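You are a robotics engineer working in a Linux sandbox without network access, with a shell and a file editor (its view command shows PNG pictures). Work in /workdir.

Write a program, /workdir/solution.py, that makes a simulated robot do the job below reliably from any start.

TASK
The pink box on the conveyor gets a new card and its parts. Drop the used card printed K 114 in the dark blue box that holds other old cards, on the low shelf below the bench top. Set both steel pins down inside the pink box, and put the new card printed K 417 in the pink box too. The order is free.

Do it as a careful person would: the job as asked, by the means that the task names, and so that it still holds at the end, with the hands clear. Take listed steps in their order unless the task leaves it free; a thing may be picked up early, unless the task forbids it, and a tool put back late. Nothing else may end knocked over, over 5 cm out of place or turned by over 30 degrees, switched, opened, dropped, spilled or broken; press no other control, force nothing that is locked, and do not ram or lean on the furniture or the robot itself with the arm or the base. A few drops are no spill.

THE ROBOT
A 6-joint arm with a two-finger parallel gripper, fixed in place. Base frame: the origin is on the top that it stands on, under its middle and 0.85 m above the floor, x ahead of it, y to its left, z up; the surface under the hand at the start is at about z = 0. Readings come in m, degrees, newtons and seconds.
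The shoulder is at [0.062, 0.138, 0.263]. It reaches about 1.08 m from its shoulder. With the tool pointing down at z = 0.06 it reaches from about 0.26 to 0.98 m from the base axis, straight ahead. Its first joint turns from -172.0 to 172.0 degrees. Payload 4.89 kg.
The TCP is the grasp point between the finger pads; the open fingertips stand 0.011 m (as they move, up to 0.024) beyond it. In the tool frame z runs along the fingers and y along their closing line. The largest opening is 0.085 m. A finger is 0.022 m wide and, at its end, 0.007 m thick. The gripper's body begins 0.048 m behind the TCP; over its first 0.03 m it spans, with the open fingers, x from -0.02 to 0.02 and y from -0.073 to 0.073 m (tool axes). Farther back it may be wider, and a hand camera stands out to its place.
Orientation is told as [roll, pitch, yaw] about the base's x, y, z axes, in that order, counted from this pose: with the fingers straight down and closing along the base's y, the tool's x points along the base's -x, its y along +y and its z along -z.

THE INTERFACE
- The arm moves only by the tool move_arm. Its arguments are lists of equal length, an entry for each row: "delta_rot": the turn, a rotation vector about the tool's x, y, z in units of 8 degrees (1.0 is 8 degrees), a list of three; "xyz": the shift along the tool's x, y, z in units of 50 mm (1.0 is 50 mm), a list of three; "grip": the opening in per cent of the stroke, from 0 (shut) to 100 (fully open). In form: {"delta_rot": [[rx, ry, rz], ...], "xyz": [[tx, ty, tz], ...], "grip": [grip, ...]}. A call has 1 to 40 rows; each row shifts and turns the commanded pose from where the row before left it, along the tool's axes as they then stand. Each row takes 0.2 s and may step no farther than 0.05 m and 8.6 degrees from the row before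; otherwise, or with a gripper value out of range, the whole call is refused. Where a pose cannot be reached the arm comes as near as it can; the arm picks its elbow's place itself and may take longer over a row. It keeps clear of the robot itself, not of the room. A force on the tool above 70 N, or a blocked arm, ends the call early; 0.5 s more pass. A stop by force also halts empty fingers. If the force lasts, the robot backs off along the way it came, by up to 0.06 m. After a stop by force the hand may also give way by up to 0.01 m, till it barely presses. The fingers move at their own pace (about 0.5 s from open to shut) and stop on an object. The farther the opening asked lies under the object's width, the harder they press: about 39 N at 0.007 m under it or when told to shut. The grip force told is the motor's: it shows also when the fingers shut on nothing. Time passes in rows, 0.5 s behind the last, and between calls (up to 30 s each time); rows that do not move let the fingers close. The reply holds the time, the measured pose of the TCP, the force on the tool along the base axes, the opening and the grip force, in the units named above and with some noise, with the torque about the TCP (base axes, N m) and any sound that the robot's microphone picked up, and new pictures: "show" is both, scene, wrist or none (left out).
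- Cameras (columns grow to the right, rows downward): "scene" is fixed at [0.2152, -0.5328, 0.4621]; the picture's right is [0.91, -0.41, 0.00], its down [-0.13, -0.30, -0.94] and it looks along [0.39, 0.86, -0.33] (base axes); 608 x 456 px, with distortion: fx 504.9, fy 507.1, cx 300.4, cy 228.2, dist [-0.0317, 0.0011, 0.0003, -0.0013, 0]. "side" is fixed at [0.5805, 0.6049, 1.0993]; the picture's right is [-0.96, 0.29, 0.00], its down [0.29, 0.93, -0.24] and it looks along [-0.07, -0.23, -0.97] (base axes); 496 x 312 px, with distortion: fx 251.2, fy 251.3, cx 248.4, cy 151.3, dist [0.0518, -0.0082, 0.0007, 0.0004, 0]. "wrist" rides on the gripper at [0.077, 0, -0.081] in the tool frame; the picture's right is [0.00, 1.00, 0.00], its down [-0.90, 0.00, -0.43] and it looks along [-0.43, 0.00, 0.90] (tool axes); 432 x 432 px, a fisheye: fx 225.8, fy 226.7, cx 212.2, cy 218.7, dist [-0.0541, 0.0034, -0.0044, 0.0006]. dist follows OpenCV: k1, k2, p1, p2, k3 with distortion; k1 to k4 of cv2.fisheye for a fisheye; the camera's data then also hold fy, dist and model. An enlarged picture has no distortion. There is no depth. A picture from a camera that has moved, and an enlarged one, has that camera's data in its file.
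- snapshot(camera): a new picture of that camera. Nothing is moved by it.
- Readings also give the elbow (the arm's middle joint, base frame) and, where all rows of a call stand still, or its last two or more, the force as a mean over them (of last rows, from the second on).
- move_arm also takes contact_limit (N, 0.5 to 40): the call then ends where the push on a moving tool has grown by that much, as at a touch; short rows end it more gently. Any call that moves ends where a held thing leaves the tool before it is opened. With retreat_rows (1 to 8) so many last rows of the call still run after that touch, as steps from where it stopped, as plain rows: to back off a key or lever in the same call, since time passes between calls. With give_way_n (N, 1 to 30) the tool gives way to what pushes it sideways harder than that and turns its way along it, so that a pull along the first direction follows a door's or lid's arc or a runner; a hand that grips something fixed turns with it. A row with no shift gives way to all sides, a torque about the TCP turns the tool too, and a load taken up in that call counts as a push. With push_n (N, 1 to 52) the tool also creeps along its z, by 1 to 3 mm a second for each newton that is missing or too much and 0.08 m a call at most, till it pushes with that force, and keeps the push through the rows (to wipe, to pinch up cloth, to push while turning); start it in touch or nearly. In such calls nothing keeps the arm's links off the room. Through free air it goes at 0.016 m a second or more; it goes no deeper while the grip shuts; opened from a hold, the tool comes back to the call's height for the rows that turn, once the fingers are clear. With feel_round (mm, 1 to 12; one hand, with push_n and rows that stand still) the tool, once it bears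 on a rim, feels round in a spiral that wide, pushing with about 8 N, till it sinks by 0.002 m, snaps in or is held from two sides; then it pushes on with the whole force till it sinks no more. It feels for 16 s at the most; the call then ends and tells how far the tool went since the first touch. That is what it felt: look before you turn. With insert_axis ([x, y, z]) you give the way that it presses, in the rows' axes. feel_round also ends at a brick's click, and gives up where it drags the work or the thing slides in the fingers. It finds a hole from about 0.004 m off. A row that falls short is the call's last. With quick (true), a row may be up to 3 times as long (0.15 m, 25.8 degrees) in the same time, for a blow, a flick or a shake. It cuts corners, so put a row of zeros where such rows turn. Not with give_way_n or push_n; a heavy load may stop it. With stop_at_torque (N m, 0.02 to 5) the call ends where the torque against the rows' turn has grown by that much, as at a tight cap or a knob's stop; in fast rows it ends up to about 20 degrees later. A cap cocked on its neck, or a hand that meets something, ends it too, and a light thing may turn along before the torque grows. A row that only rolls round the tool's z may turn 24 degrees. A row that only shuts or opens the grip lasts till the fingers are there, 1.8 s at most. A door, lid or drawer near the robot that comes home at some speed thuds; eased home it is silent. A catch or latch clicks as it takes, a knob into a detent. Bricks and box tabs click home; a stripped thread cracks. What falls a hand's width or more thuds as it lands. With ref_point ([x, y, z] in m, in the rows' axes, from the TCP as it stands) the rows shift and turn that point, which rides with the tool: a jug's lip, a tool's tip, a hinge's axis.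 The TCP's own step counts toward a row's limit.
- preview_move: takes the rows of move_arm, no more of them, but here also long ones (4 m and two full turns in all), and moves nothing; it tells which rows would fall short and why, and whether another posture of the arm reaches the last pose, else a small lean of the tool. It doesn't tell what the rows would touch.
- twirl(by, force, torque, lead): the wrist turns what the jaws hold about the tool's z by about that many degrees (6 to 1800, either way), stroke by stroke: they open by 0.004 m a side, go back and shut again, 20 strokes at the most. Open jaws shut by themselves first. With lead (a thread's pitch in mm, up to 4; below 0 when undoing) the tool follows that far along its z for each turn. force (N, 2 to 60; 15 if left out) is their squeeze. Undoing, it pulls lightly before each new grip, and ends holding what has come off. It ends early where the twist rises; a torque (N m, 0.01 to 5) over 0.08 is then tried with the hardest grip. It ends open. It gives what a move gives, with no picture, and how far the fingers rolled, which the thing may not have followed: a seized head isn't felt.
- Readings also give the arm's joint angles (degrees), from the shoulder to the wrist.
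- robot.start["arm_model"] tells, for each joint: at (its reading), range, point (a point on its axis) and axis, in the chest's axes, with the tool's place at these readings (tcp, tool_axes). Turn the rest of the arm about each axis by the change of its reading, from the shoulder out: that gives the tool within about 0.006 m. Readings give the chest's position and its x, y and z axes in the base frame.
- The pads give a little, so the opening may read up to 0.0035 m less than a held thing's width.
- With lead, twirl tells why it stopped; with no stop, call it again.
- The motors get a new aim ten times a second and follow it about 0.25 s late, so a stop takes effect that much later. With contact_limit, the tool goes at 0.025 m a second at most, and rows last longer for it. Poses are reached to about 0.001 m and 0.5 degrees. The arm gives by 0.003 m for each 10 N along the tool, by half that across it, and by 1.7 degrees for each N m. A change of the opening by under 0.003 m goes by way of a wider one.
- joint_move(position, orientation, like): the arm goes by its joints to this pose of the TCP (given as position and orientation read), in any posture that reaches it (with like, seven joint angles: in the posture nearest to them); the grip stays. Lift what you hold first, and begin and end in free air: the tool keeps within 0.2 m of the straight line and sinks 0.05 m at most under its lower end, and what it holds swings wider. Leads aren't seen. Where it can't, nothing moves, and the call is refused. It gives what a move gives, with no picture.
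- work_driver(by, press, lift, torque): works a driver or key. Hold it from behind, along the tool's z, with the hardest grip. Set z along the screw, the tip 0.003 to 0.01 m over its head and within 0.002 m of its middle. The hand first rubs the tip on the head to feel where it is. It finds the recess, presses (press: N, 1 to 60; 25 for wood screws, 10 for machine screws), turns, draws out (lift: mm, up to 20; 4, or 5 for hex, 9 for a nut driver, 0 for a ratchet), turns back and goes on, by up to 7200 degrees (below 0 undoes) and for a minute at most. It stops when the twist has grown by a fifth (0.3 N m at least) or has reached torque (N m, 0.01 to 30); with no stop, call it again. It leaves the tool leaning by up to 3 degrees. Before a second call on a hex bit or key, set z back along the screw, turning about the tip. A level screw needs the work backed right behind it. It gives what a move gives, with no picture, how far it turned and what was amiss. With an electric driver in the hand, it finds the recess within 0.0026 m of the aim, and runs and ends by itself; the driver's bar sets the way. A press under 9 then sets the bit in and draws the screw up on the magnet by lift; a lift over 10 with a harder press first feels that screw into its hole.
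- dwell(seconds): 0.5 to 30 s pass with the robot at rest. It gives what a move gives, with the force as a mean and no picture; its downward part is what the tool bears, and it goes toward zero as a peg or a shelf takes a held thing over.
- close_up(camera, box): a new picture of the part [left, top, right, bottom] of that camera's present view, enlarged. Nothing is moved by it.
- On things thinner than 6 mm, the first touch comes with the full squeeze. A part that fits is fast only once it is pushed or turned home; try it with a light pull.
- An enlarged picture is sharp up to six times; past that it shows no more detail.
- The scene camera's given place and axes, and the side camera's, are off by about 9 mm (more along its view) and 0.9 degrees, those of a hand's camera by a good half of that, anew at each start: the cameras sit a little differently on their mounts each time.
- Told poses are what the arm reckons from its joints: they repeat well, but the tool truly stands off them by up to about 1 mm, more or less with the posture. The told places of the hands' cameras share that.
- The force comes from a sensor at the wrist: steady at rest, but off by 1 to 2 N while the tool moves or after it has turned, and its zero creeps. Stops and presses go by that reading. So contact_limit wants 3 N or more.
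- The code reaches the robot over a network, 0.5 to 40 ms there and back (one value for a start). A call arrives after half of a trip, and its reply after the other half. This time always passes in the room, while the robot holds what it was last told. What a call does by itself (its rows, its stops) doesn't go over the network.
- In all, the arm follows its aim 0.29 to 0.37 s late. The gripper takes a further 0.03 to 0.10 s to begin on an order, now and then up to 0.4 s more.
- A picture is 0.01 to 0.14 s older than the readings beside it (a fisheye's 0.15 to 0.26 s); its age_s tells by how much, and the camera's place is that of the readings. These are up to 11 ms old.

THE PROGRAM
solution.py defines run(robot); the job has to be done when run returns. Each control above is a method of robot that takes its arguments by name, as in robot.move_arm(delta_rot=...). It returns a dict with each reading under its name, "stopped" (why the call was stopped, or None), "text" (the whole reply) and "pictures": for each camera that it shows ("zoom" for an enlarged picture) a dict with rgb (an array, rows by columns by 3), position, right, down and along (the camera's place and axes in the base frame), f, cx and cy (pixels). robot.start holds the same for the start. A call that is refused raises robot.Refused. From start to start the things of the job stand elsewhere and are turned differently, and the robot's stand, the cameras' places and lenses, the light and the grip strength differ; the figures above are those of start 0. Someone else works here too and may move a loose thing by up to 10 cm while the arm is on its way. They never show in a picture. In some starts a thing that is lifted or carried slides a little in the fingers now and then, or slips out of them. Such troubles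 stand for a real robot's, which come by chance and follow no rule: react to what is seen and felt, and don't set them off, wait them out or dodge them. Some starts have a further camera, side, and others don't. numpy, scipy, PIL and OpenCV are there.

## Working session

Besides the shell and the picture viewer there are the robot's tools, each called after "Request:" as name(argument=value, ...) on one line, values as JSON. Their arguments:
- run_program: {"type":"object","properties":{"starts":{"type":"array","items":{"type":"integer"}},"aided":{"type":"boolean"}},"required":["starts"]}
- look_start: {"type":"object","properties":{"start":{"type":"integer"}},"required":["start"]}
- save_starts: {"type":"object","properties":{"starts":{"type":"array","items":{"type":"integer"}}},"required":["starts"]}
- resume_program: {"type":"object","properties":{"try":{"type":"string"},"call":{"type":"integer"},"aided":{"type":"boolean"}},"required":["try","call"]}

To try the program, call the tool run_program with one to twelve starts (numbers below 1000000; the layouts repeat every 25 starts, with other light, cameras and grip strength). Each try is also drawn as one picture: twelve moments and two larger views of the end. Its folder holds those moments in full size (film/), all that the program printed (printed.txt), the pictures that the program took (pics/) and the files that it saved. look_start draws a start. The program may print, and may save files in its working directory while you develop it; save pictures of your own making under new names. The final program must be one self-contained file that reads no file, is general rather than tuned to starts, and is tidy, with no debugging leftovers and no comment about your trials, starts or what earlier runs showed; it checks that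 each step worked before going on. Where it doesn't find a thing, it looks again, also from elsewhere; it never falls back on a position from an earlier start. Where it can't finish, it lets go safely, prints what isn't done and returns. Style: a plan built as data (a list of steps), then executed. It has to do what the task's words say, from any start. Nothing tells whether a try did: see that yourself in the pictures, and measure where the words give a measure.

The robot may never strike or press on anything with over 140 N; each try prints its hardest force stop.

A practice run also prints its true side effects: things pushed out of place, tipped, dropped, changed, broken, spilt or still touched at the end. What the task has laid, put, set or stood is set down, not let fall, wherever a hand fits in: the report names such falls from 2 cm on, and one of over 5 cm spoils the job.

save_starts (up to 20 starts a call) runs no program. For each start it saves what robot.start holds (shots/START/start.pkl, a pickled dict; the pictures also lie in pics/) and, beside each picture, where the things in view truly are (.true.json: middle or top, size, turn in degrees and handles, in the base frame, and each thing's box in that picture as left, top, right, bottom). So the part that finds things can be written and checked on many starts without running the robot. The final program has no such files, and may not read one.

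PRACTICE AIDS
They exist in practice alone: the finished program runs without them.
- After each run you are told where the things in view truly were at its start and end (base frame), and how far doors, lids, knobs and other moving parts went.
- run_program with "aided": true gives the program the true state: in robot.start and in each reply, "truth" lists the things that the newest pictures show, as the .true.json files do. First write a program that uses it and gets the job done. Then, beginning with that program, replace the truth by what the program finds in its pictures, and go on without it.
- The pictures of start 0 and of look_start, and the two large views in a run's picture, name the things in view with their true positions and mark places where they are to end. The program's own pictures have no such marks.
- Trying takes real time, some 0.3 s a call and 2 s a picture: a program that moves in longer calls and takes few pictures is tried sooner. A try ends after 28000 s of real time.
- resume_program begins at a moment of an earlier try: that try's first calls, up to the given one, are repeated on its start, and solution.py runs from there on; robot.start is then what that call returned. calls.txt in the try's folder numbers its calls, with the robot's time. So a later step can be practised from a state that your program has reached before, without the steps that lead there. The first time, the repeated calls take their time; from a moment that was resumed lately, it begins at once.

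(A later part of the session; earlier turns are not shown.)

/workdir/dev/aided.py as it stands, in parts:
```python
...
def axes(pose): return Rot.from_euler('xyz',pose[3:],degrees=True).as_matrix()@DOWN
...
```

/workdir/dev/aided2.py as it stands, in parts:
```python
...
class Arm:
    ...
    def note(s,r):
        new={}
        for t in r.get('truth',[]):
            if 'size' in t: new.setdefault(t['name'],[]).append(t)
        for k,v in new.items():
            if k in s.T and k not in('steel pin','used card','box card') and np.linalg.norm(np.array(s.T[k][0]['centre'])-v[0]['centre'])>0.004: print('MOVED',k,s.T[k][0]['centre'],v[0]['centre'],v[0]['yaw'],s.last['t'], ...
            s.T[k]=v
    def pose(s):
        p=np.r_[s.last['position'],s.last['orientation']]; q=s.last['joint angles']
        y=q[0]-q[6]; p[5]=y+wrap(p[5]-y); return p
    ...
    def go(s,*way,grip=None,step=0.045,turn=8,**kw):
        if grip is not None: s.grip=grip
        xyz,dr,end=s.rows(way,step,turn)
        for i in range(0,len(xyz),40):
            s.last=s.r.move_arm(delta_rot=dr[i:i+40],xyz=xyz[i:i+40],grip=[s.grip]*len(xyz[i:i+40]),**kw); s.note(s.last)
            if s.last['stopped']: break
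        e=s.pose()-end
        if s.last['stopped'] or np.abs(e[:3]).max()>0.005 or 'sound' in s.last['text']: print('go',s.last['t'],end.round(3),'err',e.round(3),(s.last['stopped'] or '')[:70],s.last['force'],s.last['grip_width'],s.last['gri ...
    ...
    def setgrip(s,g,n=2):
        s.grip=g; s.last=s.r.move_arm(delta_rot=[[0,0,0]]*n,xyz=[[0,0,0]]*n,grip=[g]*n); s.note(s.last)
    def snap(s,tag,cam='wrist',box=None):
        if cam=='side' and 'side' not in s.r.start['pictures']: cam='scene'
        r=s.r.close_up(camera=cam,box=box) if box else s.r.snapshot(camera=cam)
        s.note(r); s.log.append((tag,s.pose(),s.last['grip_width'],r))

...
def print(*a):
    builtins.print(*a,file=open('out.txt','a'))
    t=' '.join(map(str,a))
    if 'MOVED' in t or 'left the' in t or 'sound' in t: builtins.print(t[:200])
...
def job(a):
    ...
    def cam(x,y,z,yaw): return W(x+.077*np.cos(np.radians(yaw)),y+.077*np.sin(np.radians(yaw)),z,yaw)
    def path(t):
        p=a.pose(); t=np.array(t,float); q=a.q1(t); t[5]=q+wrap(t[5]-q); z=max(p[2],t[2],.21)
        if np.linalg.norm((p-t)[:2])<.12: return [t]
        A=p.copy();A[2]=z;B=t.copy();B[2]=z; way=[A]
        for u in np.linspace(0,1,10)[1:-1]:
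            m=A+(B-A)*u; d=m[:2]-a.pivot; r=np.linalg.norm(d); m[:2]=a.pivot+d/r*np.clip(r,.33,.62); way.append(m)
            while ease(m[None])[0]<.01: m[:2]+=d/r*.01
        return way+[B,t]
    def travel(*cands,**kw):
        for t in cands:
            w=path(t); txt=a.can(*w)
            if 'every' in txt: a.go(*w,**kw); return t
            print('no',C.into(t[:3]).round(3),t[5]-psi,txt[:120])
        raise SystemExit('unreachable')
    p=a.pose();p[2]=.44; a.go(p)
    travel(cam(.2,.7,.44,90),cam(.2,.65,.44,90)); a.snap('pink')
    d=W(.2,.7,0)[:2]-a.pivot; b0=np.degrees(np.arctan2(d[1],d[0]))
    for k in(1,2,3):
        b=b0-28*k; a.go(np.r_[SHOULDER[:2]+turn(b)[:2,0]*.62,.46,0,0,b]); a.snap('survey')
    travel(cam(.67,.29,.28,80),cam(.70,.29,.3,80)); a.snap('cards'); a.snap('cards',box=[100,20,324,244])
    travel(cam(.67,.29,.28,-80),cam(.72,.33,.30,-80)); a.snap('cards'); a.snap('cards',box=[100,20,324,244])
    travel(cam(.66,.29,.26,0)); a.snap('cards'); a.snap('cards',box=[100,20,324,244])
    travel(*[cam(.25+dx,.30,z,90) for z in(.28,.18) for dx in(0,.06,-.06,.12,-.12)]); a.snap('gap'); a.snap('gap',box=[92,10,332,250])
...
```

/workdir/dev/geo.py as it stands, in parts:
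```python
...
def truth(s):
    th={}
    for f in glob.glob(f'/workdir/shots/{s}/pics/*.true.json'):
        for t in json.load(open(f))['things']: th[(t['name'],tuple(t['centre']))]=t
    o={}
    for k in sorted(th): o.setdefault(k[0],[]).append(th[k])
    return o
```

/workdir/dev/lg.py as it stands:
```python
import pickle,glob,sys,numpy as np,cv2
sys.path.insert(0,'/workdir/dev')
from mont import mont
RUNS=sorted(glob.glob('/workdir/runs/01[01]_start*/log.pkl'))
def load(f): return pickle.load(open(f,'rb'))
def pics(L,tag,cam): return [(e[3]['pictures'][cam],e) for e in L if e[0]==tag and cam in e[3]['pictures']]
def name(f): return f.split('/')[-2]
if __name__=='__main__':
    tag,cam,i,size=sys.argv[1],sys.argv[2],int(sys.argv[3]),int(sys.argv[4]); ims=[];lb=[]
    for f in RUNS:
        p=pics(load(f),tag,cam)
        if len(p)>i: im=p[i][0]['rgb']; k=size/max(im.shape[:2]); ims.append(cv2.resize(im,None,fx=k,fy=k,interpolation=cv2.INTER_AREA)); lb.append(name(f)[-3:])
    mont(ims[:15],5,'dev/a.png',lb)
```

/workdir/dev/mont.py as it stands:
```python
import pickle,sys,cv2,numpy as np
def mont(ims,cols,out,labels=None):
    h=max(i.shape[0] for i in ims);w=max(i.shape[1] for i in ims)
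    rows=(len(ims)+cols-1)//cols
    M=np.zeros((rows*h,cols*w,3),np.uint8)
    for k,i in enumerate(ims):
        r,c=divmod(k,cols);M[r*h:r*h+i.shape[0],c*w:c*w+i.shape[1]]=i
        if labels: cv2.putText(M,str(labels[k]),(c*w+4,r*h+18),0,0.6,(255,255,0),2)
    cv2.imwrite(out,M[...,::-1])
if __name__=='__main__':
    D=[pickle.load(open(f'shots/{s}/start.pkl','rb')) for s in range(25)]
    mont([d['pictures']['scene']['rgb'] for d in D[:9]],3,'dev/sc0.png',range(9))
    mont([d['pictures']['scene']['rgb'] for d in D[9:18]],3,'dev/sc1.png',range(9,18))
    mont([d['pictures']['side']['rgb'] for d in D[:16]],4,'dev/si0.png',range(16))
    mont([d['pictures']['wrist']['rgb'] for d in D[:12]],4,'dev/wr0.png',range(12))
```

View /workdir/dev/a.png

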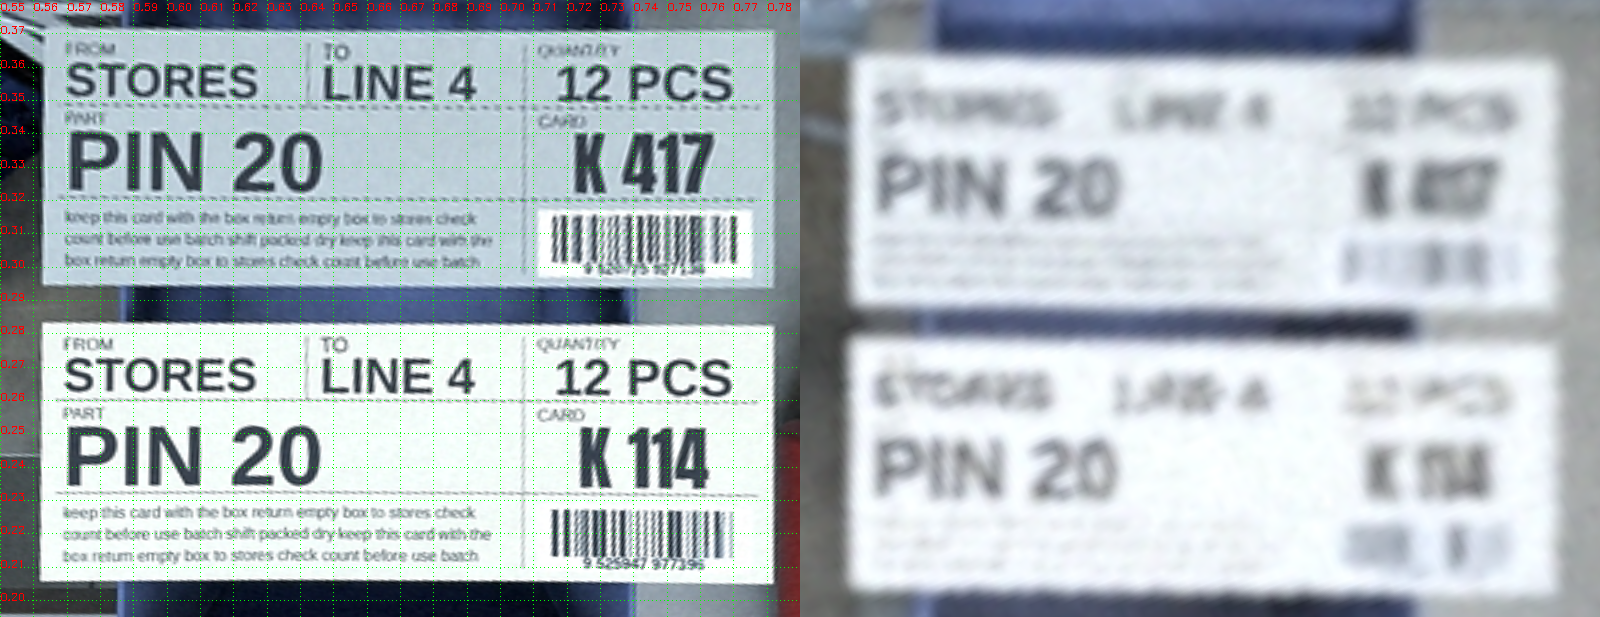

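```bash
cd /workdir && cat > dev/per.py <<'E'
from dataclasses import dataclass
import cv2
import numpy as np
from scipy import ndimage
from scipy.optimize import least_squares
from scipy.spatial.transform import Rotation

DOWN = np.diag([-1.0, 1.0, -1.0])
CARD = np.array([0.210, 0.074])
PINK = np.array([0.297, 0.396])
DARK = np.array([0.297, 0.198])
TRAY = np.array([0.170, 0.120])
CARD_PRINT = [(-0.099, -0.044, 0.017, 0.027, 0.6), (-0.025, 0.019, 0.017, 0.027, 0.5), (0.043, 0.093, 0.017, 0.027, 0.5),
              (-0.098, -0.025, -0.010, 0.007, 1.0), (0.048, 0.088, -0.010, 0.007, 1.0), (0.041, 0.094, -0.032, -0.017, 0.7),
              (-0.099, 0.024, -0.032, -0.016, 0.2)]

def wrap(a, period=360.0): return (a + period / 2) % period - period / 2
def about_z(a): return Rotation.from_euler("z", a, degrees=True).as_matrix()
def tool_axes(pose): return Rotation.from_euler("xyz", np.asarray(pose, float)[..., 3:], degrees=True).as_matrix() @ DOWN

class Frame:
    def __init__(self, origin, yaw=0.0):
        self.origin, self.yaw, self.axes = np.array(origin, float), float(yaw), about_z(yaw)
    def out(self, p): return np.asarray(p, float) @ self.axes.T + self.origin
    def into(self, p): return (np.asarray(p, float) - self.origin) @ self.axes

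def grid(half, step):
    nx, ny = np.round(np.broadcast_to(half, 2) / step).astype(int)
    x, y = np.meshgrid(np.arange(-nx, nx + 1) * step, np.arange(ny, -ny - 1, -1) * step)
    return np.stack([x, y, np.zeros_like(x)], -1)

class View:
    def __init__(self, picture, pose=None, mount=None):
        self.picture, self.pose, self.rgb = picture, pose, picture["rgb"]
        self.eye = np.array(picture["position"], float)
        self.axes = Rotation.from_matrix(np.column_stack([picture[k] for k in ("right", "down", "along")])).as_matrix()
        if mount is not None:
            tool = tool_axes(pose)
            self.eye = self.eye + tool @ mount[:3]
            self.axes = Rotation.from_rotvec(tool @ mount[3:]).as_matrix() @ self.axes
        self.focal = np.array([picture["f"], picture.get("fy", picture["f"])])
        self.centre = np.array([picture["cx"], picture["cy"]])
        self.fisheye = picture.get("model") == "fisheye"
        self.dist = np.array(picture.get("dist", np.zeros(4)), float)
    def project(self, points):
        q = (np.asarray(points, float) - self.eye) @ self.axes
        r = np.hypot(q[..., 0], q[..., 1]) + 1e-12
        angle = np.arctan2(r, q[..., 2])
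        t = np.minimum(angle, 1.2)
        t, k = (t, self.dist) if self.fisheye else (np.tan(t), self.dist[:2])
        t = t * np.polyval(np.r_[k[::-1], 1], t * t)
        pixels = q[..., :2] * (t / r)[..., None] * self.focal + self.centre
        return np.where(angle[..., None] < 1.08, pixels, -1e3)
    def rays(self, pixels):
        n = (np.reshape(pixels, (-1, 1, 2)) - self.centre) / self.focal
        n = (cv2.fisheye if self.fisheye else cv2).undistortPoints(n, np.eye(3), self.dist)
        return np.c_[n[:, 0], np.ones(len(n))] @ self.axes.T
    def on_level(self, pixels, z):
        d = self.rays(pixels)
        return self.eye + d * ((z - self.eye[2]) / d[:, 2:])
    def sample(self, points, image=None):
        uv = self.project(points).astype(np.float32)
        seen = ((uv >= 0) & (uv <= np.array(self.rgb.shape[1::-1]) - 1)).all(-1)
        image = self.rgb if image is None else image
        return cv2.remap(image.astype(np.float32), uv, None, cv2.INTER_LINEAR, borderMode=cv2.BORDER_REPLICATE), seen

def turned(template, yaw):
    c = (template.shape[0] - 1) / 2
    return cv2.warpAffine(template, cv2.getRotationMatrix2D((c, c), yaw, 1), template.shape)

def card_pattern(step):
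    g = grid(0.12, step / 4)
    ink = np.zeros(g.shape[:2], np.float32)
    for x0, x1, y0, y1, d in CARD_PRINT:
        ink[(g[..., 0] > x0) & (g[..., 0] < x1) & (g[..., 1] > y0) & (g[..., 1] < y1)] = d
    outside = (np.abs(g[..., :2]) - CARD / 2).max(-1)
    ink[outside > 0] = 1.0
    ink = cv2.GaussianBlur(ink, (0, 0), 3)
    n = 2 * round(0.12 / step) + 1
    return [cv2.resize(a.astype(np.float32), (n, n), interpolation=cv2.INTER_AREA) for a in (ink, outside < 0.007)]

def spot_cards(view, centre, half, levels, yaws=range(0, 360, 5), step=0.004):
    ink, area = card_pattern(step)
    found = []
    for z in levels:
        points = grid(half, step / 4) + np.r_[centre[:2], z]
        rgb, seen = view.sample(points)
        grey = cv2.GaussianBlur(rgb.mean(-1), (0, 0), 2.5)[::4, ::4]
        points = points[::4, ::4]
        paper = cv2.dilate(grey, cv2.getStructuringElement(cv2.MORPH_ELLIPSE, (7, 7)))
        dark = np.minimum(1 - grey / (paper + 1), 0.35) * seen[::4, ::4]
        best, best_yaw = np.zeros_like(dark), np.zeros_like(dark)
        for yaw in yaws:
            t, w = turned(ink, yaw), turned(area, yaw)
            w /= w.sum()
            t -= (t * w).sum()
            spread = cv2.filter2D(dark * dark, -1, w) - cv2.filter2D(dark, -1, w) ** 2
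            score = cv2.filter2D(dark, -1, t * w, borderType=cv2.BORDER_CONSTANT) / np.sqrt((spread + 0.002) * (t * t * w).sum())
            best_yaw[score > best] = yaw
            best = np.maximum(best, score)
        for i, j in np.argwhere((best == cv2.dilate(best, np.ones((15, 15)))) & (best > 0.3)):
            found.append((best[i, j], Frame(points[i, j], best_yaw[i, j])))
    cards = []
    for score, card in sorted(found, key=lambda f: -f[0]):
        px = view.project(card.origin)
        if all((np.abs(c.into(view.on_level(px, c.origin[2]))[0, :2]) > CARD * 0.7).any() for _, c in cards):
            cards.append((score, card))
    return cards

def outline(size, n=24):
    along = np.linspace(-0.42, 0.42, n)[:, None]
    normals = np.array([[1, 0, 0], [0, 1, 0], [-1, 0, 0], [0, -1, 0]], float)
    points = np.concatenate([v / 2 + along * np.cross([0, 0, 1], v) for v in normals]) * np.r_[size, 0]
    return points, np.repeat(normals, n, 0)

def off_outline(view, pixels, frame, size):
    points, normals = outline(size)
    return ((frame.into(view.on_level(pixels, frame.origin[2])) - points) * normals).sum(1)

def trace(view, frame, size, prepare, reaches, step):
    points, normals = outline(size)
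    for reach in reaches:
        g = grid(size / 2 + reach + 0.004, step)
        rgb, seen = view.sample(frame.out(g))
        image = cv2.GaussianBlur(prepare(rgb), (0, 0), 1.2)
        offsets = np.arange(-reach, reach + step / 4, step / 4)
        probes = points[:, None] + normals[:, None] * offsets[:, None]
        uv = ((probes - g[0, 0])[..., :2] * [1, -1] / step).astype(np.float32)
        profile = np.atleast_3d(cv2.remap(image, uv, None, cv2.INTER_CUBIC))
        slope = np.linalg.norm(ndimage.gaussian_filter1d(profile, 2, axis=1, order=1), axis=2)
        k = (slope * (1 - 0.6 * (offsets / reach) ** 2) * (1 - 0.3 * offsets / reach)).argmax(1)
        rows = np.arange(len(k))
        good = cv2.remap(seen.astype(np.uint8), uv, None, cv2.INTER_NEAREST).all(1) & (slope[rows, k] > 0.15 * np.percentile(slope[rows, k], 75))
        pixels = view.project(frame.out(probes[rows, k]))
        pixels[~good] = view.centre
        x0 = np.r_[frame.origin, frame.yaw]
        fit = least_squares(lambda x: np.r_[off_outline(view, pixels, Frame(x[:3], x[3]), size)[good], (x - x0) * [.01, .01, .01, 1e-5]], x0,
                            loss="cauchy", f_scale=reach / 5, x_scale=[1, 1, 1, 500])
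        frame = Frame(fit.x[:3], fit.x[3])
    good &= np.abs(off_outline(view, pixels, frame, size)) < 2 * step
    return frame, pixels, good

def without_print(rgb):
    return cv2.morphologyEx(np.sqrt(rgb), cv2.MORPH_CLOSE, np.ones((9, 9)))
def redness(rgb):
    return np.clip((rgb[..., 0] - rgb[..., 1]) / (rgb[..., 0] + rgb[..., 1] + 20), 0, 0.25)
E
cat > dev/t7.py <<'E'
import sys,time; sys.path.insert(0,'dev')
from lg import *; from per import *; from geo import truth
np.set_printoptions(suppress=True,linewidth=200,precision=3)
def cellof(f):
    T=truth(int(name(f).split('start')[1])%25); p=T['plastic box'][0]
    return T,Frame(np.r_[p['centre'][:2],0]-about_z(p['yaw'])@[.2,.7,0],p['yaw'])
if __name__=='__main__':
  for f in RUNS:
    L=load(f); T,C=cellof(f)
    for p,e in pics(L,'survey','wrist')[1:]+pics(L,'cards','zoom')[:1]:
        v=View(p); t=time.time(); c=spot_cards(v,v.eye,.48,[0,.03,.06,.09,.12,.15,.18])
        print(name(f)[-3:],[(round(float(s),2),*C.into(k.origin).round(2).tolist(),int(wrap(k.yaw-C.yaw))) for s,k in c[:3]],round(time.time()-t,1))
E
python dev/t7.py
```

```text
106 [(0.81, 0.67, 0.24, 0.12, 0), (0.78, 0.67, 0.33, 0.12, 0), (0.51, 0.74, 0.41, 0.18, 0)] 5.3
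106 [(0.78, 0.68, 0.33, 0.12, 0), (0.77, 0.67, 0.24, 0.12, 0), (0.47, 0.99, 0.05, 0.12, -90)] 5.3
106 [(0.8, 0.67, 0.33, 0.12, 0), (0.8, 0.67, 0.25, 0.12, 0), (0.39, 0.91, 0.51, 0.0, 0)] 5.1
107 [(0.61, 0.67, 0.32, 0.12, 0), (0.56, 0.67, 0.96, 0.0, 0), (0.55, 0.39, 0.69, 0.15, 90)] 5.2
107 [(0.55, 0.65, 0.32, 0.09, 0), (0.53, 0.88, 0.76, 0.15, 95), (0.46, 0.94, 0.8, 0.12, 90)] 5.0
107 [(0.79, 0.66, 0.33, 0.12, 0), (0.79, 0.66, 0.24, 0.12, 0), (0.39, 0.58, 0.46, 0.0, 0)] 4.5
109 [(0.77, 0.68, 0.25, 0.12, 0), (0.77, 0.68, 0.33, 0.12, 0), (0.5, 0.31, 0.45, 0.09, -180)] 5.2
109 [(0.72, 0.68, 0.25, 0.12, 0), (0.67, 0.68, 0.34, 0.12, 0), (0.51, 0.97, 0.04, 0.12, -90)] 5.2
109 [(0.82, 0.67, 0.25, 0.12, 0), (0.78, 0.67, 0.34, 0.12, 0), (0.4, 0.53, 0.46, 0.03, -180)] 5.1
100 [(0.8, 0.66, 0.34, 0.12, 0), (0.78, 0.66, 0.25, 0.12, 0), (0.56, 0.9, -0.01, 0.09, 0)] 5.1
100 [(0.81, 0.67, 0.26, 0.12, 0), (0.72, 0.67, 0.35, 0.12, 0), (0.51, 0.92, -0.05, 0.09, 0)] 4.9
100 [(0.82, 0.66, 0.24, 0.12, 0), (0.8, 0.66, 0.33, 0.12, 0), (0.4, 0.84, 0.29, 0.06, -90)] 4.6
101 [(0.79, 0.67, 0.25, 0.12, 0), (0.79, 0.67, 0.33, 0.12, 0), (0.47, 0.52, 0.29, 0.12, 90)] 4.5
101 [(0.77, 0.67, 0.25, 0.12, 0), (0.66, 0.67, 0.34, 0.12, 0), (0.52, 1.02, -0.06, 0.0, -180)] 4.7
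101 [(0.8, 0.67, 0.33, 0.12, 0), (0.79, 0.67, 0.24, 0.12, 0), (0.39, 0.91, 0.51, 0.0, 0)] 4.9
104 [(0.79, 0.68, 0.24, 0.12, 0), (0.78, 0.67, 0.32, 0.12, 0), (0.46, 0.3, 0.45, 0.06, -180)] 5.4
104 [(0.8, 0.67, 0.25, 0.12, 0), (0.73, 0.67, 0.34, 0.12, 0), (0.44, 0.85, -0.02, 0.18, 0)] 5.1
104 [(0.75, 0.68, 0.23, 0.12, 0), (0.71, 0.68, 0.33, 0.12, 0), (0.41, 0.53, 0.45, 0.03, -180)] 5.3
107 [(0.61, 0.67, 0.32, 0.12, 0), (0.58, 0.37, 0.7, 0.12, 90), (0.55, 0.67, 0.96, 0.0, 0)] 5.5
107 [(0.57, 0.64, 0.32, 0.09, 0), (0.51, 0.88, 0.8, 0.12, 100), (0.46, 0.65, 0.23, 0.09, 0)] 5.1
107 [(0.82, 0.67, 0.24, 0.12, 0), (0.8, 0.67, 0.33, 0.12, 0), (0.38, 0.63, 0.46, 0.0, 0)] 4.8
108 [(0.72, 0.67, 0.34, 0.12, 0), (0.71, 0.67, 0.25, 0.12, 0), (0.47, 0.45, 0.24, 0.18, 175)] 5.1
108 [(0.68, 0.68, 0.25, 0.12, 0), (0.64, 0.68, 0.34, 0.12, 0), (0.46, 0.96, 0.02, 0.12, -90)] 5.4
108 [(0.8, 0.67, 0.25, 0.12, 0), (0.79, 0.67, 0.33, 0.12, 0), (0.39, 0.97, 0.36, 0.0, -160)] 5.0
111 [(0.78, 0.67, 0.24, 0.12, 0), (0.75, 0.67, 0.33, 0.12, 0), (0.44, 0.86, 0.02, 0.15, 0)] 5.5
111 [(0.78, 0.67, 0.25, 0.12, 0), (0.71, 0.67, 0.33, 0.12, 0), (0.51, 0.99, 0.01, 0.09, -90)] 5.4
111 [(0.82, 0.67, 0.24, 0.12, 0), (0.81, 0.67, 0.33, 0.12, 0), (0.38, 0.85, 0.3, 0.06, -90)] 5.1
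112 [(0.82, 0.67, 0.33, 0.12, 0), (0.79, 0.67, 0.24, 0.12, 0), (0.56, 0.92, -0.02, 0.09, 0)] 5.1
112 [(0.8, 0.67, 0.25, 0.12, 0), (0.73, 0.67, 0.33, 0.12, 0), (0.51, 0.92, -0.06, 0.09, -180)] 5.6
112 [(0.82, 0.67, 0.24, 0.12, 0), (0.81, 0.67, 0.33, 0.12, 0), (0.39, 0.54, 0.45, 0.03, -180)] 5.4
114 [(0.75, 0.68, 0.33, 0.12, 0), (0.74, 0.68, 0.25, 0.12, 0), (0.47, 0.52, 0.46, 0.0, -175)] 4.7
114 [(0.64, 0.68, 0.34, 0.12, 0), (0.64, 0.68, 0.25, 0.12, 0), (0.5, 0.97, 0.01, 0.12, -90)] 4.9
114 [(0.75, 0.67, 0.24, 0.12, 0), (0.71, 0.68, 0.34, 0.12, 0), (0.39, 0.72, 0.45, 0.03, 0)] 5.5
117 [(0.81, 0.67, 0.32, 0.12, 0), (0.71, 0.68, 0.23, 0.12, 0), (0.58, 0.36, 0.7, 0.09, 90)] 5.6
117 [(0.8, 0.67, 0.32, 0.12, 0), (0.73, 0.66, 0.24, 0.09, 0), (0.47, 1.01, 0.1, 0.15, -90)] 5.1
117 [(0.83, 0.68, 0.24, 0.12, 0), (0.77, 0.68, 0.33, 0.12, 0), (0.39, 0.59, 0.45, 0.0, -180)] 5.1
121 [(0.74, 0.67, 0.32, 0.12, 0), (0.69, 0.67, 0.23, 0.12, 0), (0.56, 1.01, 0.07, 0.09, -90)] 5.4
121 [(0.74, 0.67, 0.33, 0.12, 0), (0.69, 0.67, 0.24, 0.12, 0), (0.55, 1.01, 0.05, 0.12, -90)] 5.2
121 [(0.79, 0.67, 0.24, 0.12, 0), (0.79, 0.68, 0.33, 0.12, 0), (0.4, 0.4, 0.21, 0.03, -180)] 5.2
123 [(0.77, 0.68, 0.33, 0.12, 0), (0.59, 0.69, 0.97, 0.0, 0), (0.53, 0.68, 0.22, 0.09, 0)] 5.4
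123 [(0.74, 0.68, 0.33, 0.12, 0), (0.61, 0.67, 0.24, 0.09, 0), (0.54, 0.94, 0.07, 0.18, -180)] 5.2
123 [(0.8, 0.67, 0.25, 0.12, 0), (0.8, 0.68, 0.33, 0.12, 0), (0.4, 0.67, 0.47, 0.0, 0)] 4.5
124 [(0.82, 0.66, 0.33, 0.12, 0), (0.78, 0.66, 0.24, 0.12, 0), (0.51, 0.97, 0.1, 0.12, -90)] 3.7
124 [(0.82, 0.66, 0.25, 0.12, 0), (0.71, 0.66, 0.34, 0.12, 0), (0.53, 0.99, 0.06, 0.12, -90)] 4.0
124 [(0.78, 0.66, 0.24, 0.12, 0), (0.77, 0.66, 0.33, 0.12, 0), (0.41, 0.53, 0.45, 0.03, -180)] 4.2
```

```bash
cd /workdir && cat > dev/t8.py <<'E'
from t7 import *
OBS={}
for f in RUNS:
    L=load(f); T,C=cellof(f); obs=[]
    tr=[Frame(C.out([.67,y,.125]),C.yaw) for y in(.245,.33)]+[Frame(C.out([.2,.7,.148]),C.yaw)]
    for p,e in pics(L,'cards','zoom'):
        v=View(p); c=spot_cards(v,C.out([.67,.29,0]),.2,[.12],yaws=np.arange(-5,6,2.5)+C.yaw)
        for s,k in c[:2]:
            k,px,g=trace(v,k,CARD,without_print,(.007,.003,.0015),.0005)
            obs.append((p,e[1],int(C.into(k.origin)[1]>.29),CARD,px,g))
    p,e=pics(L,'pink','wrist')[0]; k,px,g=trace(View(p),tr[2],PINK,redness,(.02,.008),.002)
    obs.append((p,e[1],2,PINK,px,g)); OBS[f]=obs,tr
    def res(m,fr,ob): return np.concatenate([off_outline(View(p,pose,m),px,fr[i],sz)[g] for p,pose,i,sz,px,g in ob])
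    a=least_squares(lambda m:res(m,tr,obs[:-1]),np.zeros(6),loss='cauchy',f_scale=.0005)
    fr=lambda x:[Frame(q[:3],q[3]) for q in x[6:].reshape(-1,4)]
    x0=np.r_[np.zeros(6),np.ravel([np.r_[t.origin,t.yaw] for t in tr[:2]])]
    b=least_squares(lambda x:np.r_[res(x[:6],fr(x),obs[:-1]),x[:6]*.02],x0,loss='cauchy',f_scale=.0005,x_scale='jac')
    k,px,g=trace(View(p,e[1],a.x),tr[2],PINK,redness,(.02,.008),.002)
    print(name(f)[-3:],[int(o[5].sum()) for o in obs],'true',(a.x[:3]*1e3).round(1),np.degrees(a.x[3:]).round(2),'rms %.2f'%(a.fun.std()*1e3),'| self-true',((b.x[:3]-a.x[:3])*1e3).round(1),np.degrees(b.x[3:6]-a.x[3:]).round(2),'rms %.2f'%(b.fun.std()*1e3),'| pink',(tr[2].into(k.origin)*1e3).round(1),round(k.yaw-C.yaw,2))
E
cd dev && python t8.py
```

```text
106 [96, 96, 96, 96, 96, 96, 94] true [2.5 3.1 2.2] [ 0.09  0.46 -0.49] rms 0.91 | self-true [-2.5 -3.1 -2.2] [-0.09 -0.46  0.49] rms 4.09 | pink [ 0.4 -1.   2.1] -0.07
107 [96, 96, 96, 96, 96, 96, 87] true [1.5 5.  2. ] [ 1.65 -0.84  0.88] rms 0.85 | self-true [ -1.1  -7.6 -55.4] [-1.53  0.19 -1.18] rms 0.14 | pink [ 3.5 -1.2  0.9] -0.26
109 [96, 96, 96, 96, 96, 96, 95] true [ 1.5 -6.2  0.6] [-0.34  0.86 -0.22] rms 0.74 | self-true [-1.5  6.2 -0.6] [ 0.34 -0.86  0.22] rms 4.96 | pink [-0.1  0.9  2. ] -0.42
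100 [96, 96, 96, 96, 96, 96, 95] true [-3.6 -5.8  3.7] [ 0.13 -0.94 -0.28] rms 0.69 | self-true [ -4.8   1.4 -10.7] [ 0.24  1.18 -1.21] rms 0.13 | pink [-0.7  5.4  2.3] -0.0
101 [96, 96, 96, 96, 96, 96, 93] true [-7.8 -7.3  4.5] [-1.69  1.52  0.25] rms 2.17 | self-true [ 5.1  7.2 57. ] [ 1.93 -1.29 -0.21] rms 0.12 | pink [-4.2 -7.4  3. ] -0.34
104 [96, 63, 60, 96, 96, 64, 94] true [-6.4  4.1 15.6] [-0.27  0.7   0.16] rms 2.68 | self-true [  6.4  -4.1 -15.6] [ 0.27 -0.7  -0.16] rms 8.13 | pink [0.5 0.1 4.5] -0.41
107 [96, 96, 96, 96, 96, 96, 86] true [ 1.4 -0.5  1.9] [ 0.45 -0.66  0.77] rms 0.85 | self-true [  -0.6   -1.1 -752.2] [-0.32  0.14 -4.29] rms 0.64 | pink [ 1.6 -3.   1.7] 0.04
108 [96, 96, 96, 96, 96, 96, 92] true [-10.6  -4.7  -1.1] [ 0.27  2.73 -0.17] rms 1.43 | self-true [10.6  4.7  1.1] [-0.27 -2.73  0.17] rms 4.09 | pink [  1.6 -11.7   3.6] -0.86
111 [96, 96, 96, 96, 96, 96, 96] true [-6.2  1.1  4. ] [-0.23  0.61  0.44] rms 1.14 | self-true [ 2.4  1.1 91.6] [ 0.46 -0.64 -2.61] rms 0.16 | pink [-0.2 -4.7  2.4] -0.08
112 [96, 96, 96, 96, 96, 96, 94] true [-9.  -0.1  2.2] [-0.18  1.91 -0.19] rms 0.86 | self-true [ 9.   0.1 -2.2] [ 0.18 -1.91  0.19] rms 1.18 | pink [ 3.6 -6.6  1.6] -0.24
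114 [94, 96, 96, 95, 96, 93, 96] true [-6.  -0.   9.1] [ 0.02  1.73 -0.13] rms 1.12 | self-true [ 6.   0.  -9.1] [-0.02 -1.73  0.13] rms 3.68 | pink [ 2.2 -7.6  2.3] -0.36
117 [96, 96, 96, 96, 96, 96, 96] true [-8.1  5.2 -2.2] [-0.24  0.63  0.43] rms 0.54 | self-true [ 8.1 -5.2  2.2] [ 0.24 -0.63 -0.43] rms 6.57 | pink [ 1.3 -4.9  2.8] -0.06
121 [96, 96, 96, 96, 96, 96, 95] true [-3.6  5.1  6.6] [ 0.15  0.02 -0.62] rms 0.78 | self-true [ 0.4 -2.9 12.5] [-0.55  0.02  1.42] rms 0.12 | pink [ 1.6 -1.3  4.1] 0.06
123 [96, 96, 96, 96, 96, 96, 96] true [-1.7  1.9 -0.9] [-0.35  1.37 -0.2 ] rms 1.06 | self-true [ 1.7 -1.9  0.9] [ 0.35 -1.37  0.2 ] rms 7.05 | pink [ 2.2 -6.3  2.4] -0.16
124 [96, 96, 96, 96, 96, 96, 89] true [-0.9 -4.8  4.5] [ 0.1  -1.07 -0.53] rms 0.80 | self-true [ 0.9  4.8 -4.5] [-0.1   1.07  0.53] rms 7.92 | pink [-1.7  3.4  1.7] 0.22
```

```bash
cd /workdir && python - <<'E'
s=open('dev/aided2.py').read()
i=s.index("    p=a.pose();p[2]=.44; a.go(p)")
s=s[:i]+'''    def shot(tag,box=None):
        a.last=a.r.dwell(seconds=1.0); a.snap(tag,box=box)
    p=a.pose();p[2]=.44; a.go(p)
    travel(cam(.2,.68,.44,90)); a.snap('pink0'); shot('pink')
    a.go(cam(.2,.7,.34,0)); shot('pink')
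    B=[100,40,324,264]
    travel(cam(.67,.26,.28,80)); a.snap('cards0',box=B); shot('cards',B)
    travel(cam(.67,.32,.28,-80)); shot('cards',B)
    travel(cam(.64,.29,.27,0)); shot('cards',B)
    for sg in(1,-1):
        q=W(.71,.29-sg*.065,.26,0); q[3]=sg*25; a.go(q); shot('cards',B)
    a.go(W(.645,.245,.2,0)); shot('cards',[92,30,332,270]); a.snap('open'); a.setgrip(40); shot('half'); a.setgrip(5); shot('shut')
'''
open('solution.py','w').write(s)
E
```

```text
(no output)
```

Request:
run_program(starts=[100,101,104,108,114,121], aided=true)

```text
start 100: the program ran to its end; ended at 45 s after 38 calls; force stops 0; side effects: none; picture: runs/012_start100/film.png
truly, at the start (base frame, m): used card middle [0.67, 0.245, 0.125], turned 0.0 degrees; small plastic box middle [0.315, 0.419, -0.223], turned -151.0 degrees; steel pin middle [0.868, 0.043, 0.027], turned 47.0 degrees; plastic box middle [0.2, 0.7, 0.074], turned 0.0 degrees; steel pin middle [0.918, 0.04, 0.027], turned 52.0 degrees; box card middle [0.67, 0.33, 0.125], turned 0.0 degrees; parts bin middle [0.661, 0.275, 0.063], turned 0.0 degrees
truly, at the end (base frame, m): used card middle [0.67, 0.245, 0.125], turned 0.0 degrees; small plastic box middle [0.315, 0.419, -0.223], turned -151.0 degrees; steel pin middle [0.868, 0.043, 0.027], turned 47.0 degrees; plastic box middle [0.2, 0.7, 0.074], turned 0.0 degrees; steel pin middle [0.918, 0.04, 0.027], turned 52.0 degrees; box card middle [0.67, 0.33, 0.125], turned 0.0 degrees; parts bin middle [0.661, 0.275, 0.063], turned 0.0 degrees; parts tray middle [0.92, 0.069, 0.018], turned 0.0 degrees; ink pad middle [1.008, 0.234, 0.006], turned 0.0 degrees
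truly, parts that move: right card clip turns from 0 (shut) to 12 (open) degrees: -0 at the start, -0 to -0 on the way, -0 at the end; conveyor roller turns from 0 (shut) to 360 (open) degrees: 0 at the start, 0 to 0 on the way, 0 at the end; conveyor roller turns from 0 (shut) to 360 (open) degrees: 0 at the start, 0 to 0 on the way, 0 at the end; conveyor roller turns from 0 (shut) to 360 (open) degrees: 0 at the start, 0 to 0 on the way, 0 at the end; conveyor roller turns from 0 (shut) to 360 (open) degrees: 0 at the start, 0 to 0 on the way, 0 at the end; clamp jaw slides from 0 (shut) to 40 (open) mm: 0 at the start, 0 to 0 on the way, 0 at the end

start 101: the program ran to its end; ended at 46 s after 38 calls; force stops 0; side effects: none; picture: runs/012_start101/film.png
truly, at the start (base frame, m): used card middle [0.647, -0.3, 0.125], turned -45.0 degrees; small plastic box middle [0.513, 0.073, -0.223], turned 126.0 degrees; steel pin middle [0.632, -0.595, 0.027], turned 2.0 degrees; plastic box middle [0.636, 0.354, 0.074], turned -45.0 degrees; steel pin middle [0.666, -0.633, 0.027], turned 7.0 degrees; box card middle [0.707, -0.24, 0.125], turned -45.0 degrees; right card clip middle [0.677, 0.189, 0.06], turned to -0.0 degrees (shut 0.0, open 12.0)
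truly, at the end (base frame, m): used card middle [0.647, -0.3, 0.125], turned -45.0 degrees; small plastic box middle [0.513, 0.073, -0.223], turned 126.0 degrees; steel pin middle [0.632, -0.595, 0.027], turned 2.0 degrees; plastic box middle [0.636, 0.354, 0.074], turned -45.0 degrees; steel pin middle [0.666, -0.633, 0.027], turned 7.0 degrees; box card middle [0.707, -0.24, 0.125], turned -45.0 degrees; parts bin middle [0.662, -0.273, 0.063], turned -45.0 degrees; parts tray middle [0.688, -0.613, 0.018], turned -45.0 degrees; ink pad middle [0.866, -0.559, 0.006], turned -45.0 degrees
truly, parts that move: right card clip turns from 0 (shut) to 12 (open) degrees: -0 at the start, -0 to -0 on the way, -0 at the end; conveyor roller turns from 0 (shut) to 360 (open) degrees: 0 at the start, 0 to 0 on the way, 0 at the end; conveyor roller turns from 0 (shut) to 360 (open) degrees: 0 at the start, 0 to 0 on the way, 0 at the end; conveyor roller turns from 0 (shut) to 360 (open) degrees: 0 at the start, 0 to 0 on the way, 0 at the end; conveyor roller turns from 0 (shut) to 360 (open) degrees: 0 at the start, 0 to 0 on the way, 0 at the end; clamp jaw slides from 0 (shut) to 40 (open) mm: 0 at the start, 0 to 0 on the way, 0 at the end

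start 104: the program ran to its end; ended at 43 s after 38 calls; force stops 0; side effects: none; picture: runs/012_start104/film.png
truly, at the start (base frame, m): used card middle [0.245, -0.57, 0.125], turned -90.0 degrees; small plastic box middle [0.364, -0.152, -0.223], turned -171.0 degrees; steel pin middle [0.089, -0.768, 0.027], turned -43.0 degrees; plastic box middle [0.7, -0.1, 0.074], turned -90.0 degrees; steel pin middle [0.086, -0.818, 0.027], turned -38.0 degrees; box card middle [0.33, -0.57, 0.125], turned -90.0 degrees; right card clip middle [0.612, -0.245, 0.06], turned to -0.0 degrees (shut 0.0, open 12.0)
truly, at the end (base frame, m): used card middle [0.245, -0.57, 0.125], turned -90.0 degrees; small plastic box middle [0.364, -0.152, -0.223], turned -171.0 degrees; steel pin middle [0.089, -0.768, 0.027], turned -43.0 degrees; plastic box middle [0.7, -0.1, 0.074], turned -90.0 degrees; steel pin middle [0.086, -0.818, 0.027], turned -38.0 degrees; box card middle [0.33, -0.57, 0.125], turned -90.0 degrees; parts bin middle [0.275, -0.561, 0.063], turned -90.0 degrees; parts tray middle [0.115, -0.82, 0.018], turned -90.0 degrees; ink pad middle [0.28, -0.908, 0.006], turned -90.0 degrees
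truly, parts that move: right card clip turns from 0 (shut) to 12 (open) degrees: -0 at the start, -0 to -0 on the way, -0 at the end; conveyor roller turns from 0 (shut) to 360 (open) degrees: 0 at the start, 0 to 0 on the way, 0 at the end; conveyor roller turns from 0 (shut) to 360 (open) degrees: 0 at the start, 0 to 0 on the way, 0 at the end; conveyor roller turns from 0 (shut) to 360 (open) degrees: 0 at the start, 0 to 0 on the way, 0 at the end; conveyor roller turns from 0 (shut) to 360 (open) degrees: 0 at the start, 0 to 0 on the way, 0 at the end; clamp jaw slides from 0 (shut) to 40 (open) mm: 0 at the start, 0 to 0 on the way, 0 at the end

start 108: the program ran to its end; ended at 44 s after 38 calls; force stops 0; side effects: none; picture: runs/012_start108/film.png
truly, at the start (base frame, m): used card middle [0.647, -0.301, 0.125], turned -45.0 degrees; small plastic box middle [0.498, 0.106, -0.223], turned 47.0 degrees; steel pin middle [0.779, -0.49, 0.027], turned 2.0 degrees; plastic box middle [0.636, 0.354, 0.074], turned -45.0 degrees; steel pin middle [0.813, -0.529, 0.027], turned 7.0 degrees; box card middle [0.707, -0.24, 0.125], turned -45.0 degrees; right card clip middle [0.677, 0.189, 0.06], turned to -0.0 degrees (shut 0.0, open 12.0)
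truly, at the end (base frame, m): used card middle [0.647, -0.301, 0.125], turned -45.0 degrees; small plastic box middle [0.498, 0.106, -0.223], turned 47.0 degrees; steel pin middle [0.779, -0.49, 0.027], turned 2.0 degrees; plastic box middle [0.636, 0.354, 0.074], turned -45.0 degrees; steel pin middle [0.813, -0.529, 0.027], turned 7.0 degrees; box card middle [0.707, -0.24, 0.125], turned -45.0 degrees; parts bin middle [0.662, -0.273, 0.063], turned -45.0 degrees; parts tray middle [0.834, -0.509, 0.018], turned -45.0 degrees
truly, parts that move: right card clip turns from 0 (shut) to 12 (open) degrees: -0 at the start, -0 to -0 on the way, -0 at the end; conveyor roller turns from 0 (shut) to 360 (open) degrees: 0 at the start, 0 to 0 on the way, 0 at the end; conveyor roller turns from 0 (shut) to 360 (open) degrees: 0 at the start, 0 to 0 on the way, 0 at the end; conveyor roller turns from 0 (shut) to 360 (open) degrees: 0 at the start, 0 to 0 on the way, 0 at the end; conveyor roller turns from 0 (shut) to 360 (open) degrees: 0 at the start, 0 to 0 on the way, 0 at the end; clamp jaw slides from 0 (shut) to 40 (open) mm: 0 at the start, 0 to 0 on the way, 0 at the end

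start 114: the program ran to its end; ended at 46 s after 38 calls; force stops 0; side effects: none; picture: runs/012_start114/film.png
truly, at the start (base frame, m): used card middle [0.67, 0.245, 0.125], turned 0.0 degrees; small plastic box middle [0.235, 0.421, -0.223], turned -51.0 degrees; steel pin middle [0.868, 0.151, 0.027], turned 47.0 degrees; plastic box middle [0.2, 0.7, 0.074], turned 0.0 degrees; steel pin middle [0.918, 0.148, 0.027], turned 52.0 degrees; box card middle [0.67, 0.33, 0.125], turned 0.0 degrees
truly, at the end (base frame, m): used card middle [0.67, 0.245, 0.125], turned 0.0 degrees; small plastic box middle [0.235, 0.421, -0.223], turned -51.0 degrees; steel pin middle [0.868, 0.151, 0.027], turned 47.0 degrees; plastic box middle [0.2, 0.7, 0.074], turned 0.0 degrees; steel pin middle [0.918, 0.148, 0.027], turned 52.0 degrees; box card middle [0.67, 0.33, 0.125], turned 0.0 degrees; parts bin middle [0.661, 0.275, 0.063], turned 0.0 degrees; parts tray middle [0.92, 0.177, 0.018], turned 0.0 degrees; ink pad middle [1.008, 0.342, 0.006], turned 0.0 degrees
truly, parts that move: right card clip turns from 0 (shut) to 12 (open) degrees: -0 at the start, -0 to -0 on the way, -0 at the end; conveyor roller turns from 0 (shut) to 360 (open) degrees: 0 at the start, 0 to 0 on the way, 0 at the end; conveyor roller turns from 0 (shut) to 360 (open) degrees: 0 at the start, 0 to 0 on the way, 0 at the end; conveyor roller turns from 0 (shut) to 360 (open) degrees: 0 at the start, 0 to 0 on the way, 0 at the end; conveyor roller turns from 0 (shut) to 360 (open) degrees: 0 at the start, 0 to 0 on the way, 0 at the end; clamp jaw slides from 0 (shut) to 40 (open) mm: 0 at the start, 0 to 0 on the way, 0 at the end

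start 121: the program ran to its end; ended at 43 s after 38 calls; force stops 0; side effects: none; picture: runs/012_start121/film.png
truly, at the start (base frame, m): used card middle [0.245, -0.42, 0.125], turned -90.0 degrees; small plastic box middle [0.358, 0.051, -0.223], turned 17.0 degrees; steel pin middle [0.122, -0.618, 0.027], turned -43.0 degrees; plastic box middle [0.7, 0.05, 0.074], turned -90.0 degrees; steel pin middle [0.119, -0.668, 0.027], turned -38.0 degrees; box card middle [0.33, -0.42, 0.125], turned -90.0 degrees; right card clip middle [0.612, -0.095, 0.06], turned to -0.0 degrees (shut 0.0, open 12.0)
truly, at the end (base frame, m): used card middle [0.245, -0.42, 0.125], turned -90.0 degrees; small plastic box middle [0.358, 0.051, -0.223], turned 17.0 degrees; steel pin middle [0.122, -0.618, 0.027], turned -43.0 degrees; plastic box middle [0.7, 0.05, 0.074], turned -90.0 degrees; steel pin middle [0.119, -0.668, 0.027], turned -38.0 degrees; box card middle [0.33, -0.42, 0.125], turned -90.0 degrees; parts bin middle [0.275, -0.411, 0.063], turned -90.0 degrees; parts tray middle [0.148, -0.67, 0.018], turned -90.0 degrees; ink pad middle [0.313, -0.758, 0.006], turned -90.0 degrees
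truly, parts that move: right card clip turns from 0 (shut) to 12 (open) degrees: -0 at the start, -0 to -0 on the way, -0 at the end; conveyor roller turns from 0 (shut) to 360 (open) degrees: 0 at the start, 0 to 0 on the way, 0 at the end; conveyor roller turns from 0 (shut) to 360 (open) degrees: 0 at the start, 0 to 0 on the way, 0 at the end; conveyor roller turns from 0 (shut) to 360 (open) degrees: 0 at the start, 0 to 0 on the way, 0 at the end; conveyor roller turns from 0 (shut) to 360 (open) degrees: 0 at the start, 0 to 0 on the way, 0 at the end; conveyor roller turns from 0 (shut) to 360 (open) degrees: 0 at the start, 0 to 0 on the way, 0 at the end; conveyor roller turns from 0 (shut) to 360 (open) degrees: 0 at the start, 0 to 0 on the way, 0 at the end; clamp jaw slides from 0 (shut) to 40 (open) mm: 0 at the start, 0 to 0 on the way, 0 at the end
```

```bash
cd /workdir && cat > dev/t8.py <<'E'
from t7 import *
for f in sorted(glob.glob('/workdir/runs/012*/log.pkl')):
    L=load(f); T,C=cellof(f); obs=[]
    tr=[Frame(C.out([.67,y,.1253]),C.yaw) for y in(.245,.33)]+[Frame(C.out([.2,.7,.148]),C.yaw)]
    for j,(p,e) in enumerate(pics(L,'cards','zoom')):
        v=View(p); c=spot_cards(v,C.out([.67,.29,0]),.2,[.12],yaws=np.arange(-5,6,2.5)+C.yaw)
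        for s,k in c[:2 if j<5 else 1]:
            k,px,g=trace(v,k,CARD,without_print,(.007,.003,.0015),.0005)
            obs.append((p,e[1],int(C.into(k.origin)[1]>.29),CARD,px,g,j))
    for p,e in pics(L,'pink','wrist'):
        k,px,g=trace(View(p),tr[2],PINK,redness,(.02,.008),.002); obs.append((p,e[1],2,PINK,px,g,9))
    def res(m,fr,ob): return np.concatenate([off_outline(View(p,pose,m),px,fr[i],sz)[g] for p,pose,i,sz,px,g,j in ob])
    a=least_squares(lambda m:res(m,tr,obs[:-2]),np.zeros(6),loss='soft_l1',f_scale=.0005)
    print(name(f)[-3:],'true',(a.x[:3]*1e3).round(1),np.degrees(a.x[3:]).round(2),'rms %.2f'%(a.fun.std()*1e3),[int(o[5].sum()) for o in obs])
    fr=lambda x:[Frame(q[:3],q[3]) for q in x[6:].reshape(-1,4)]
    x0=np.r_[np.zeros(6),np.ravel([np.r_[t.origin,t.yaw] for t in tr[:2]])]
    for use in((0,1,2,3,4,5),(0,1,3,4),(0,1,2,5)):
        ob=[o for o in obs if o[6] in use]
        b=least_squares(lambda x:np.r_[res(x[:6],fr(x),ob),x[:6]*.1]*1e3,x0,loss='soft_l1',f_scale=.5)
        print('   ',use,'self-true',((b.x[:3]-a.x[:3])*1e3).round(1),np.degrees(b.x[3:6]-a.x[3:]).round(2),'rms %.2f'%(b.fun.std()),'card',(tr[0].into(b.x[6:9])*1e3).round(1))
    for p,e in pics(L,'pink','wrist')+pics(L,'pink0','wrist'):
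        k,px,g=trace(View(p,e[1],a.x),tr[2],PINK,redness,(.02,.008),.002); print('    pink',(tr[2].into(k.origin)*1e3).round(1),round(k.yaw-C.yaw,2),end='')
    print()
E
cd dev && python t8.py
```

```text
100 true [-8.4 -5.2  3.7] [ 0.3   0.12 -0.29] rms 0.61 [96, 96, 96, 96, 96, 96, 96, 88, 96, 96, 62, 95, 96]
    (0, 1, 2, 3, 4, 5) self-true [-0.4  0.7  0.1] [ 0.11  0.26 -0.17] rms 0.19 card [-0.9  0.6 -0.1]
    (0, 1, 3, 4) self-true [-0.5  0.7  0.2] [ 0.12  0.28 -0.17] rms 0.20 card [-0.9  0.7 -0.1]
    (0, 1, 2, 5) self-true [-0.   1.   0.3] [ 0.17  0.16 -0.06] rms 0.14 card [-1.   0.6 -0.3]
    pink [-0.2  1.6  2.1] -0.04    pink [0.4 1.1 0.2] 0.13    pink [0.9 1.5 2.7] -0.1
101 true [-5.6  0.6  2.8] [0.4  1.26 0.22] rms 1.37 [96, 96, 96, 96, 96, 96, 96, 86, 96, 96, 60, 93, 96]
    (0, 1, 2, 3, 4, 5) self-true [2.7 0.3 0.3] [ 0.04 -1.06  0.21] rms 0.24 card [2.5 0.2 1. ]
    (0, 1, 3, 4) self-true [2.5 0.1 0.4] [-0.06 -1.03  0.65] rms 0.21 card [2.1 0.2 1. ]
    (0, 1, 2, 5) self-true [  2.1  -0.8 -21.8] [-0.12 -0.92 -0.32] rms 0.16 card [ 2.9  0.1 22.9]
    pink [ 3.8 -7.1  4.5] -0.43    pink [-2.3 -0.4  2.3] 0.24    pink [ 3.8 -6.5  4.2] -0.36
104 true [-6.3  5.5 15. ] [0.08 0.66 0.09] rms 2.02 [96, 59, 96, 96, 96, 64, 96, 64, 96, 95, 58, 95, 96]
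    (0, 1, 2, 3, 4, 5) self-true [ 0.5  0.5 -0.9] [ 0.08 -0.23 -0.24] rms 1.90 card [0.9 0.6 1.2]
    (0, 1, 3, 4) self-true [ 0.8  0.5 -0.8] [ 0.08 -0.32 -0.27] rms 1.79 card [0.9 0.6 1.1]
    (0, 1, 2, 5) self-true [  0.7   0.4 -16.6] [ 0.06 -0.28 -0.21] rms 1.92 card [ 0.8  0.5 17. ]
    pink [ 2.  -3.1  5.3] -0.33    pink [-0.1  0.9 -0.1] 0.08    pink [1.9 0.2 4.3] -0.39
108 true [-1.5 -5.1 -2.1] [ 0.25  0.81 -0.55] rms 1.08 [96, 96, 96, 96, 96, 96, 96, 90, 96, 96, 60, 90, 93]
    (0, 1, 2, 3, 4, 5) self-true [2.3 1.5 0.6] [ 0.2  -0.84  0.16] rms 0.26 card [1.9 0.9 0.6]
    (0, 1, 3, 4) self-true [1.8 1.2 0.7] [ 0.06 -0.73  0.7 ] rms 0.22 card [1.5 1.  0.5]
    (0, 1, 2, 5) self-true [2.1 0.8 3.5] [ 0.09 -0.82 -0.2 ] rms 0.15 card [ 2.1  0.8 -2.5]
    pink [ 2.  -5.3  4.8] -0.53    pink [-3.5  1.2  1.3] 0.51    pink [ 1.8 -3.9  3.6] -0.29
114 true [-0.1  0.4  8.9] [ 0.1   0.45 -0.21] rms 1.31 [96, 88, 96, 96, 96, 95, 96, 54, 96, 95, 58, 96, 96]
    (0, 1, 2, 3, 4, 5) self-true [2.1 0.9 0.7] [ 0.16 -0.74 -0.28] rms 0.99 card [1.8 0.8 0.4]
    (0, 1, 3, 4) self-true [1.7 1.  0.8] [ 0.17 -0.65 -0.15] rms 1.13 card [1.6 0.9 0.4]
    (0, 1, 2, 5) self-true [ 2.3  0.6 -8.9] [ 0.1  -0.78 -0.34] rms 0.14 card [1.8 0.8 9.9]
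    pink [ 2.9 -4.2  2.7] -0.35    pink [-2.2  1.   0.4] 0.14    pink [ 2.3 -2.7  1.8] -0.31
121 true [-3.8  4.4  6.3] [-0.04  0.06 -0.46] rms 0.71 [96, 96, 96, 96, 96, 96, 96, 95, 96, 96, 60, 94, 96]
    (0, 1, 2, 3, 4, 5) self-true [ 0.7 -1.7  0.1] [-0.23 -0.07  0.18] rms 0.25 card [-0.6 -0.8  0.4]
    (0, 1, 3, 4) self-true [ 0.4 -2.1  0.2] [-0.36 -0.    0.54] rms 0.22 card [-0.9 -0.8  0.3]
    (0, 1, 2, 5) self-true [ 0.7 -2.3  6. ] [-0.33 -0.08 -0.15] rms 0.14 card [-0.4 -0.9 -5.7]
    pink [ 1.3 -2.5  4. ] -0.29    pink [-0.7 -1.3  1.2] 0.11    pink [-0.1 -0.3  2.7] -0.18
```

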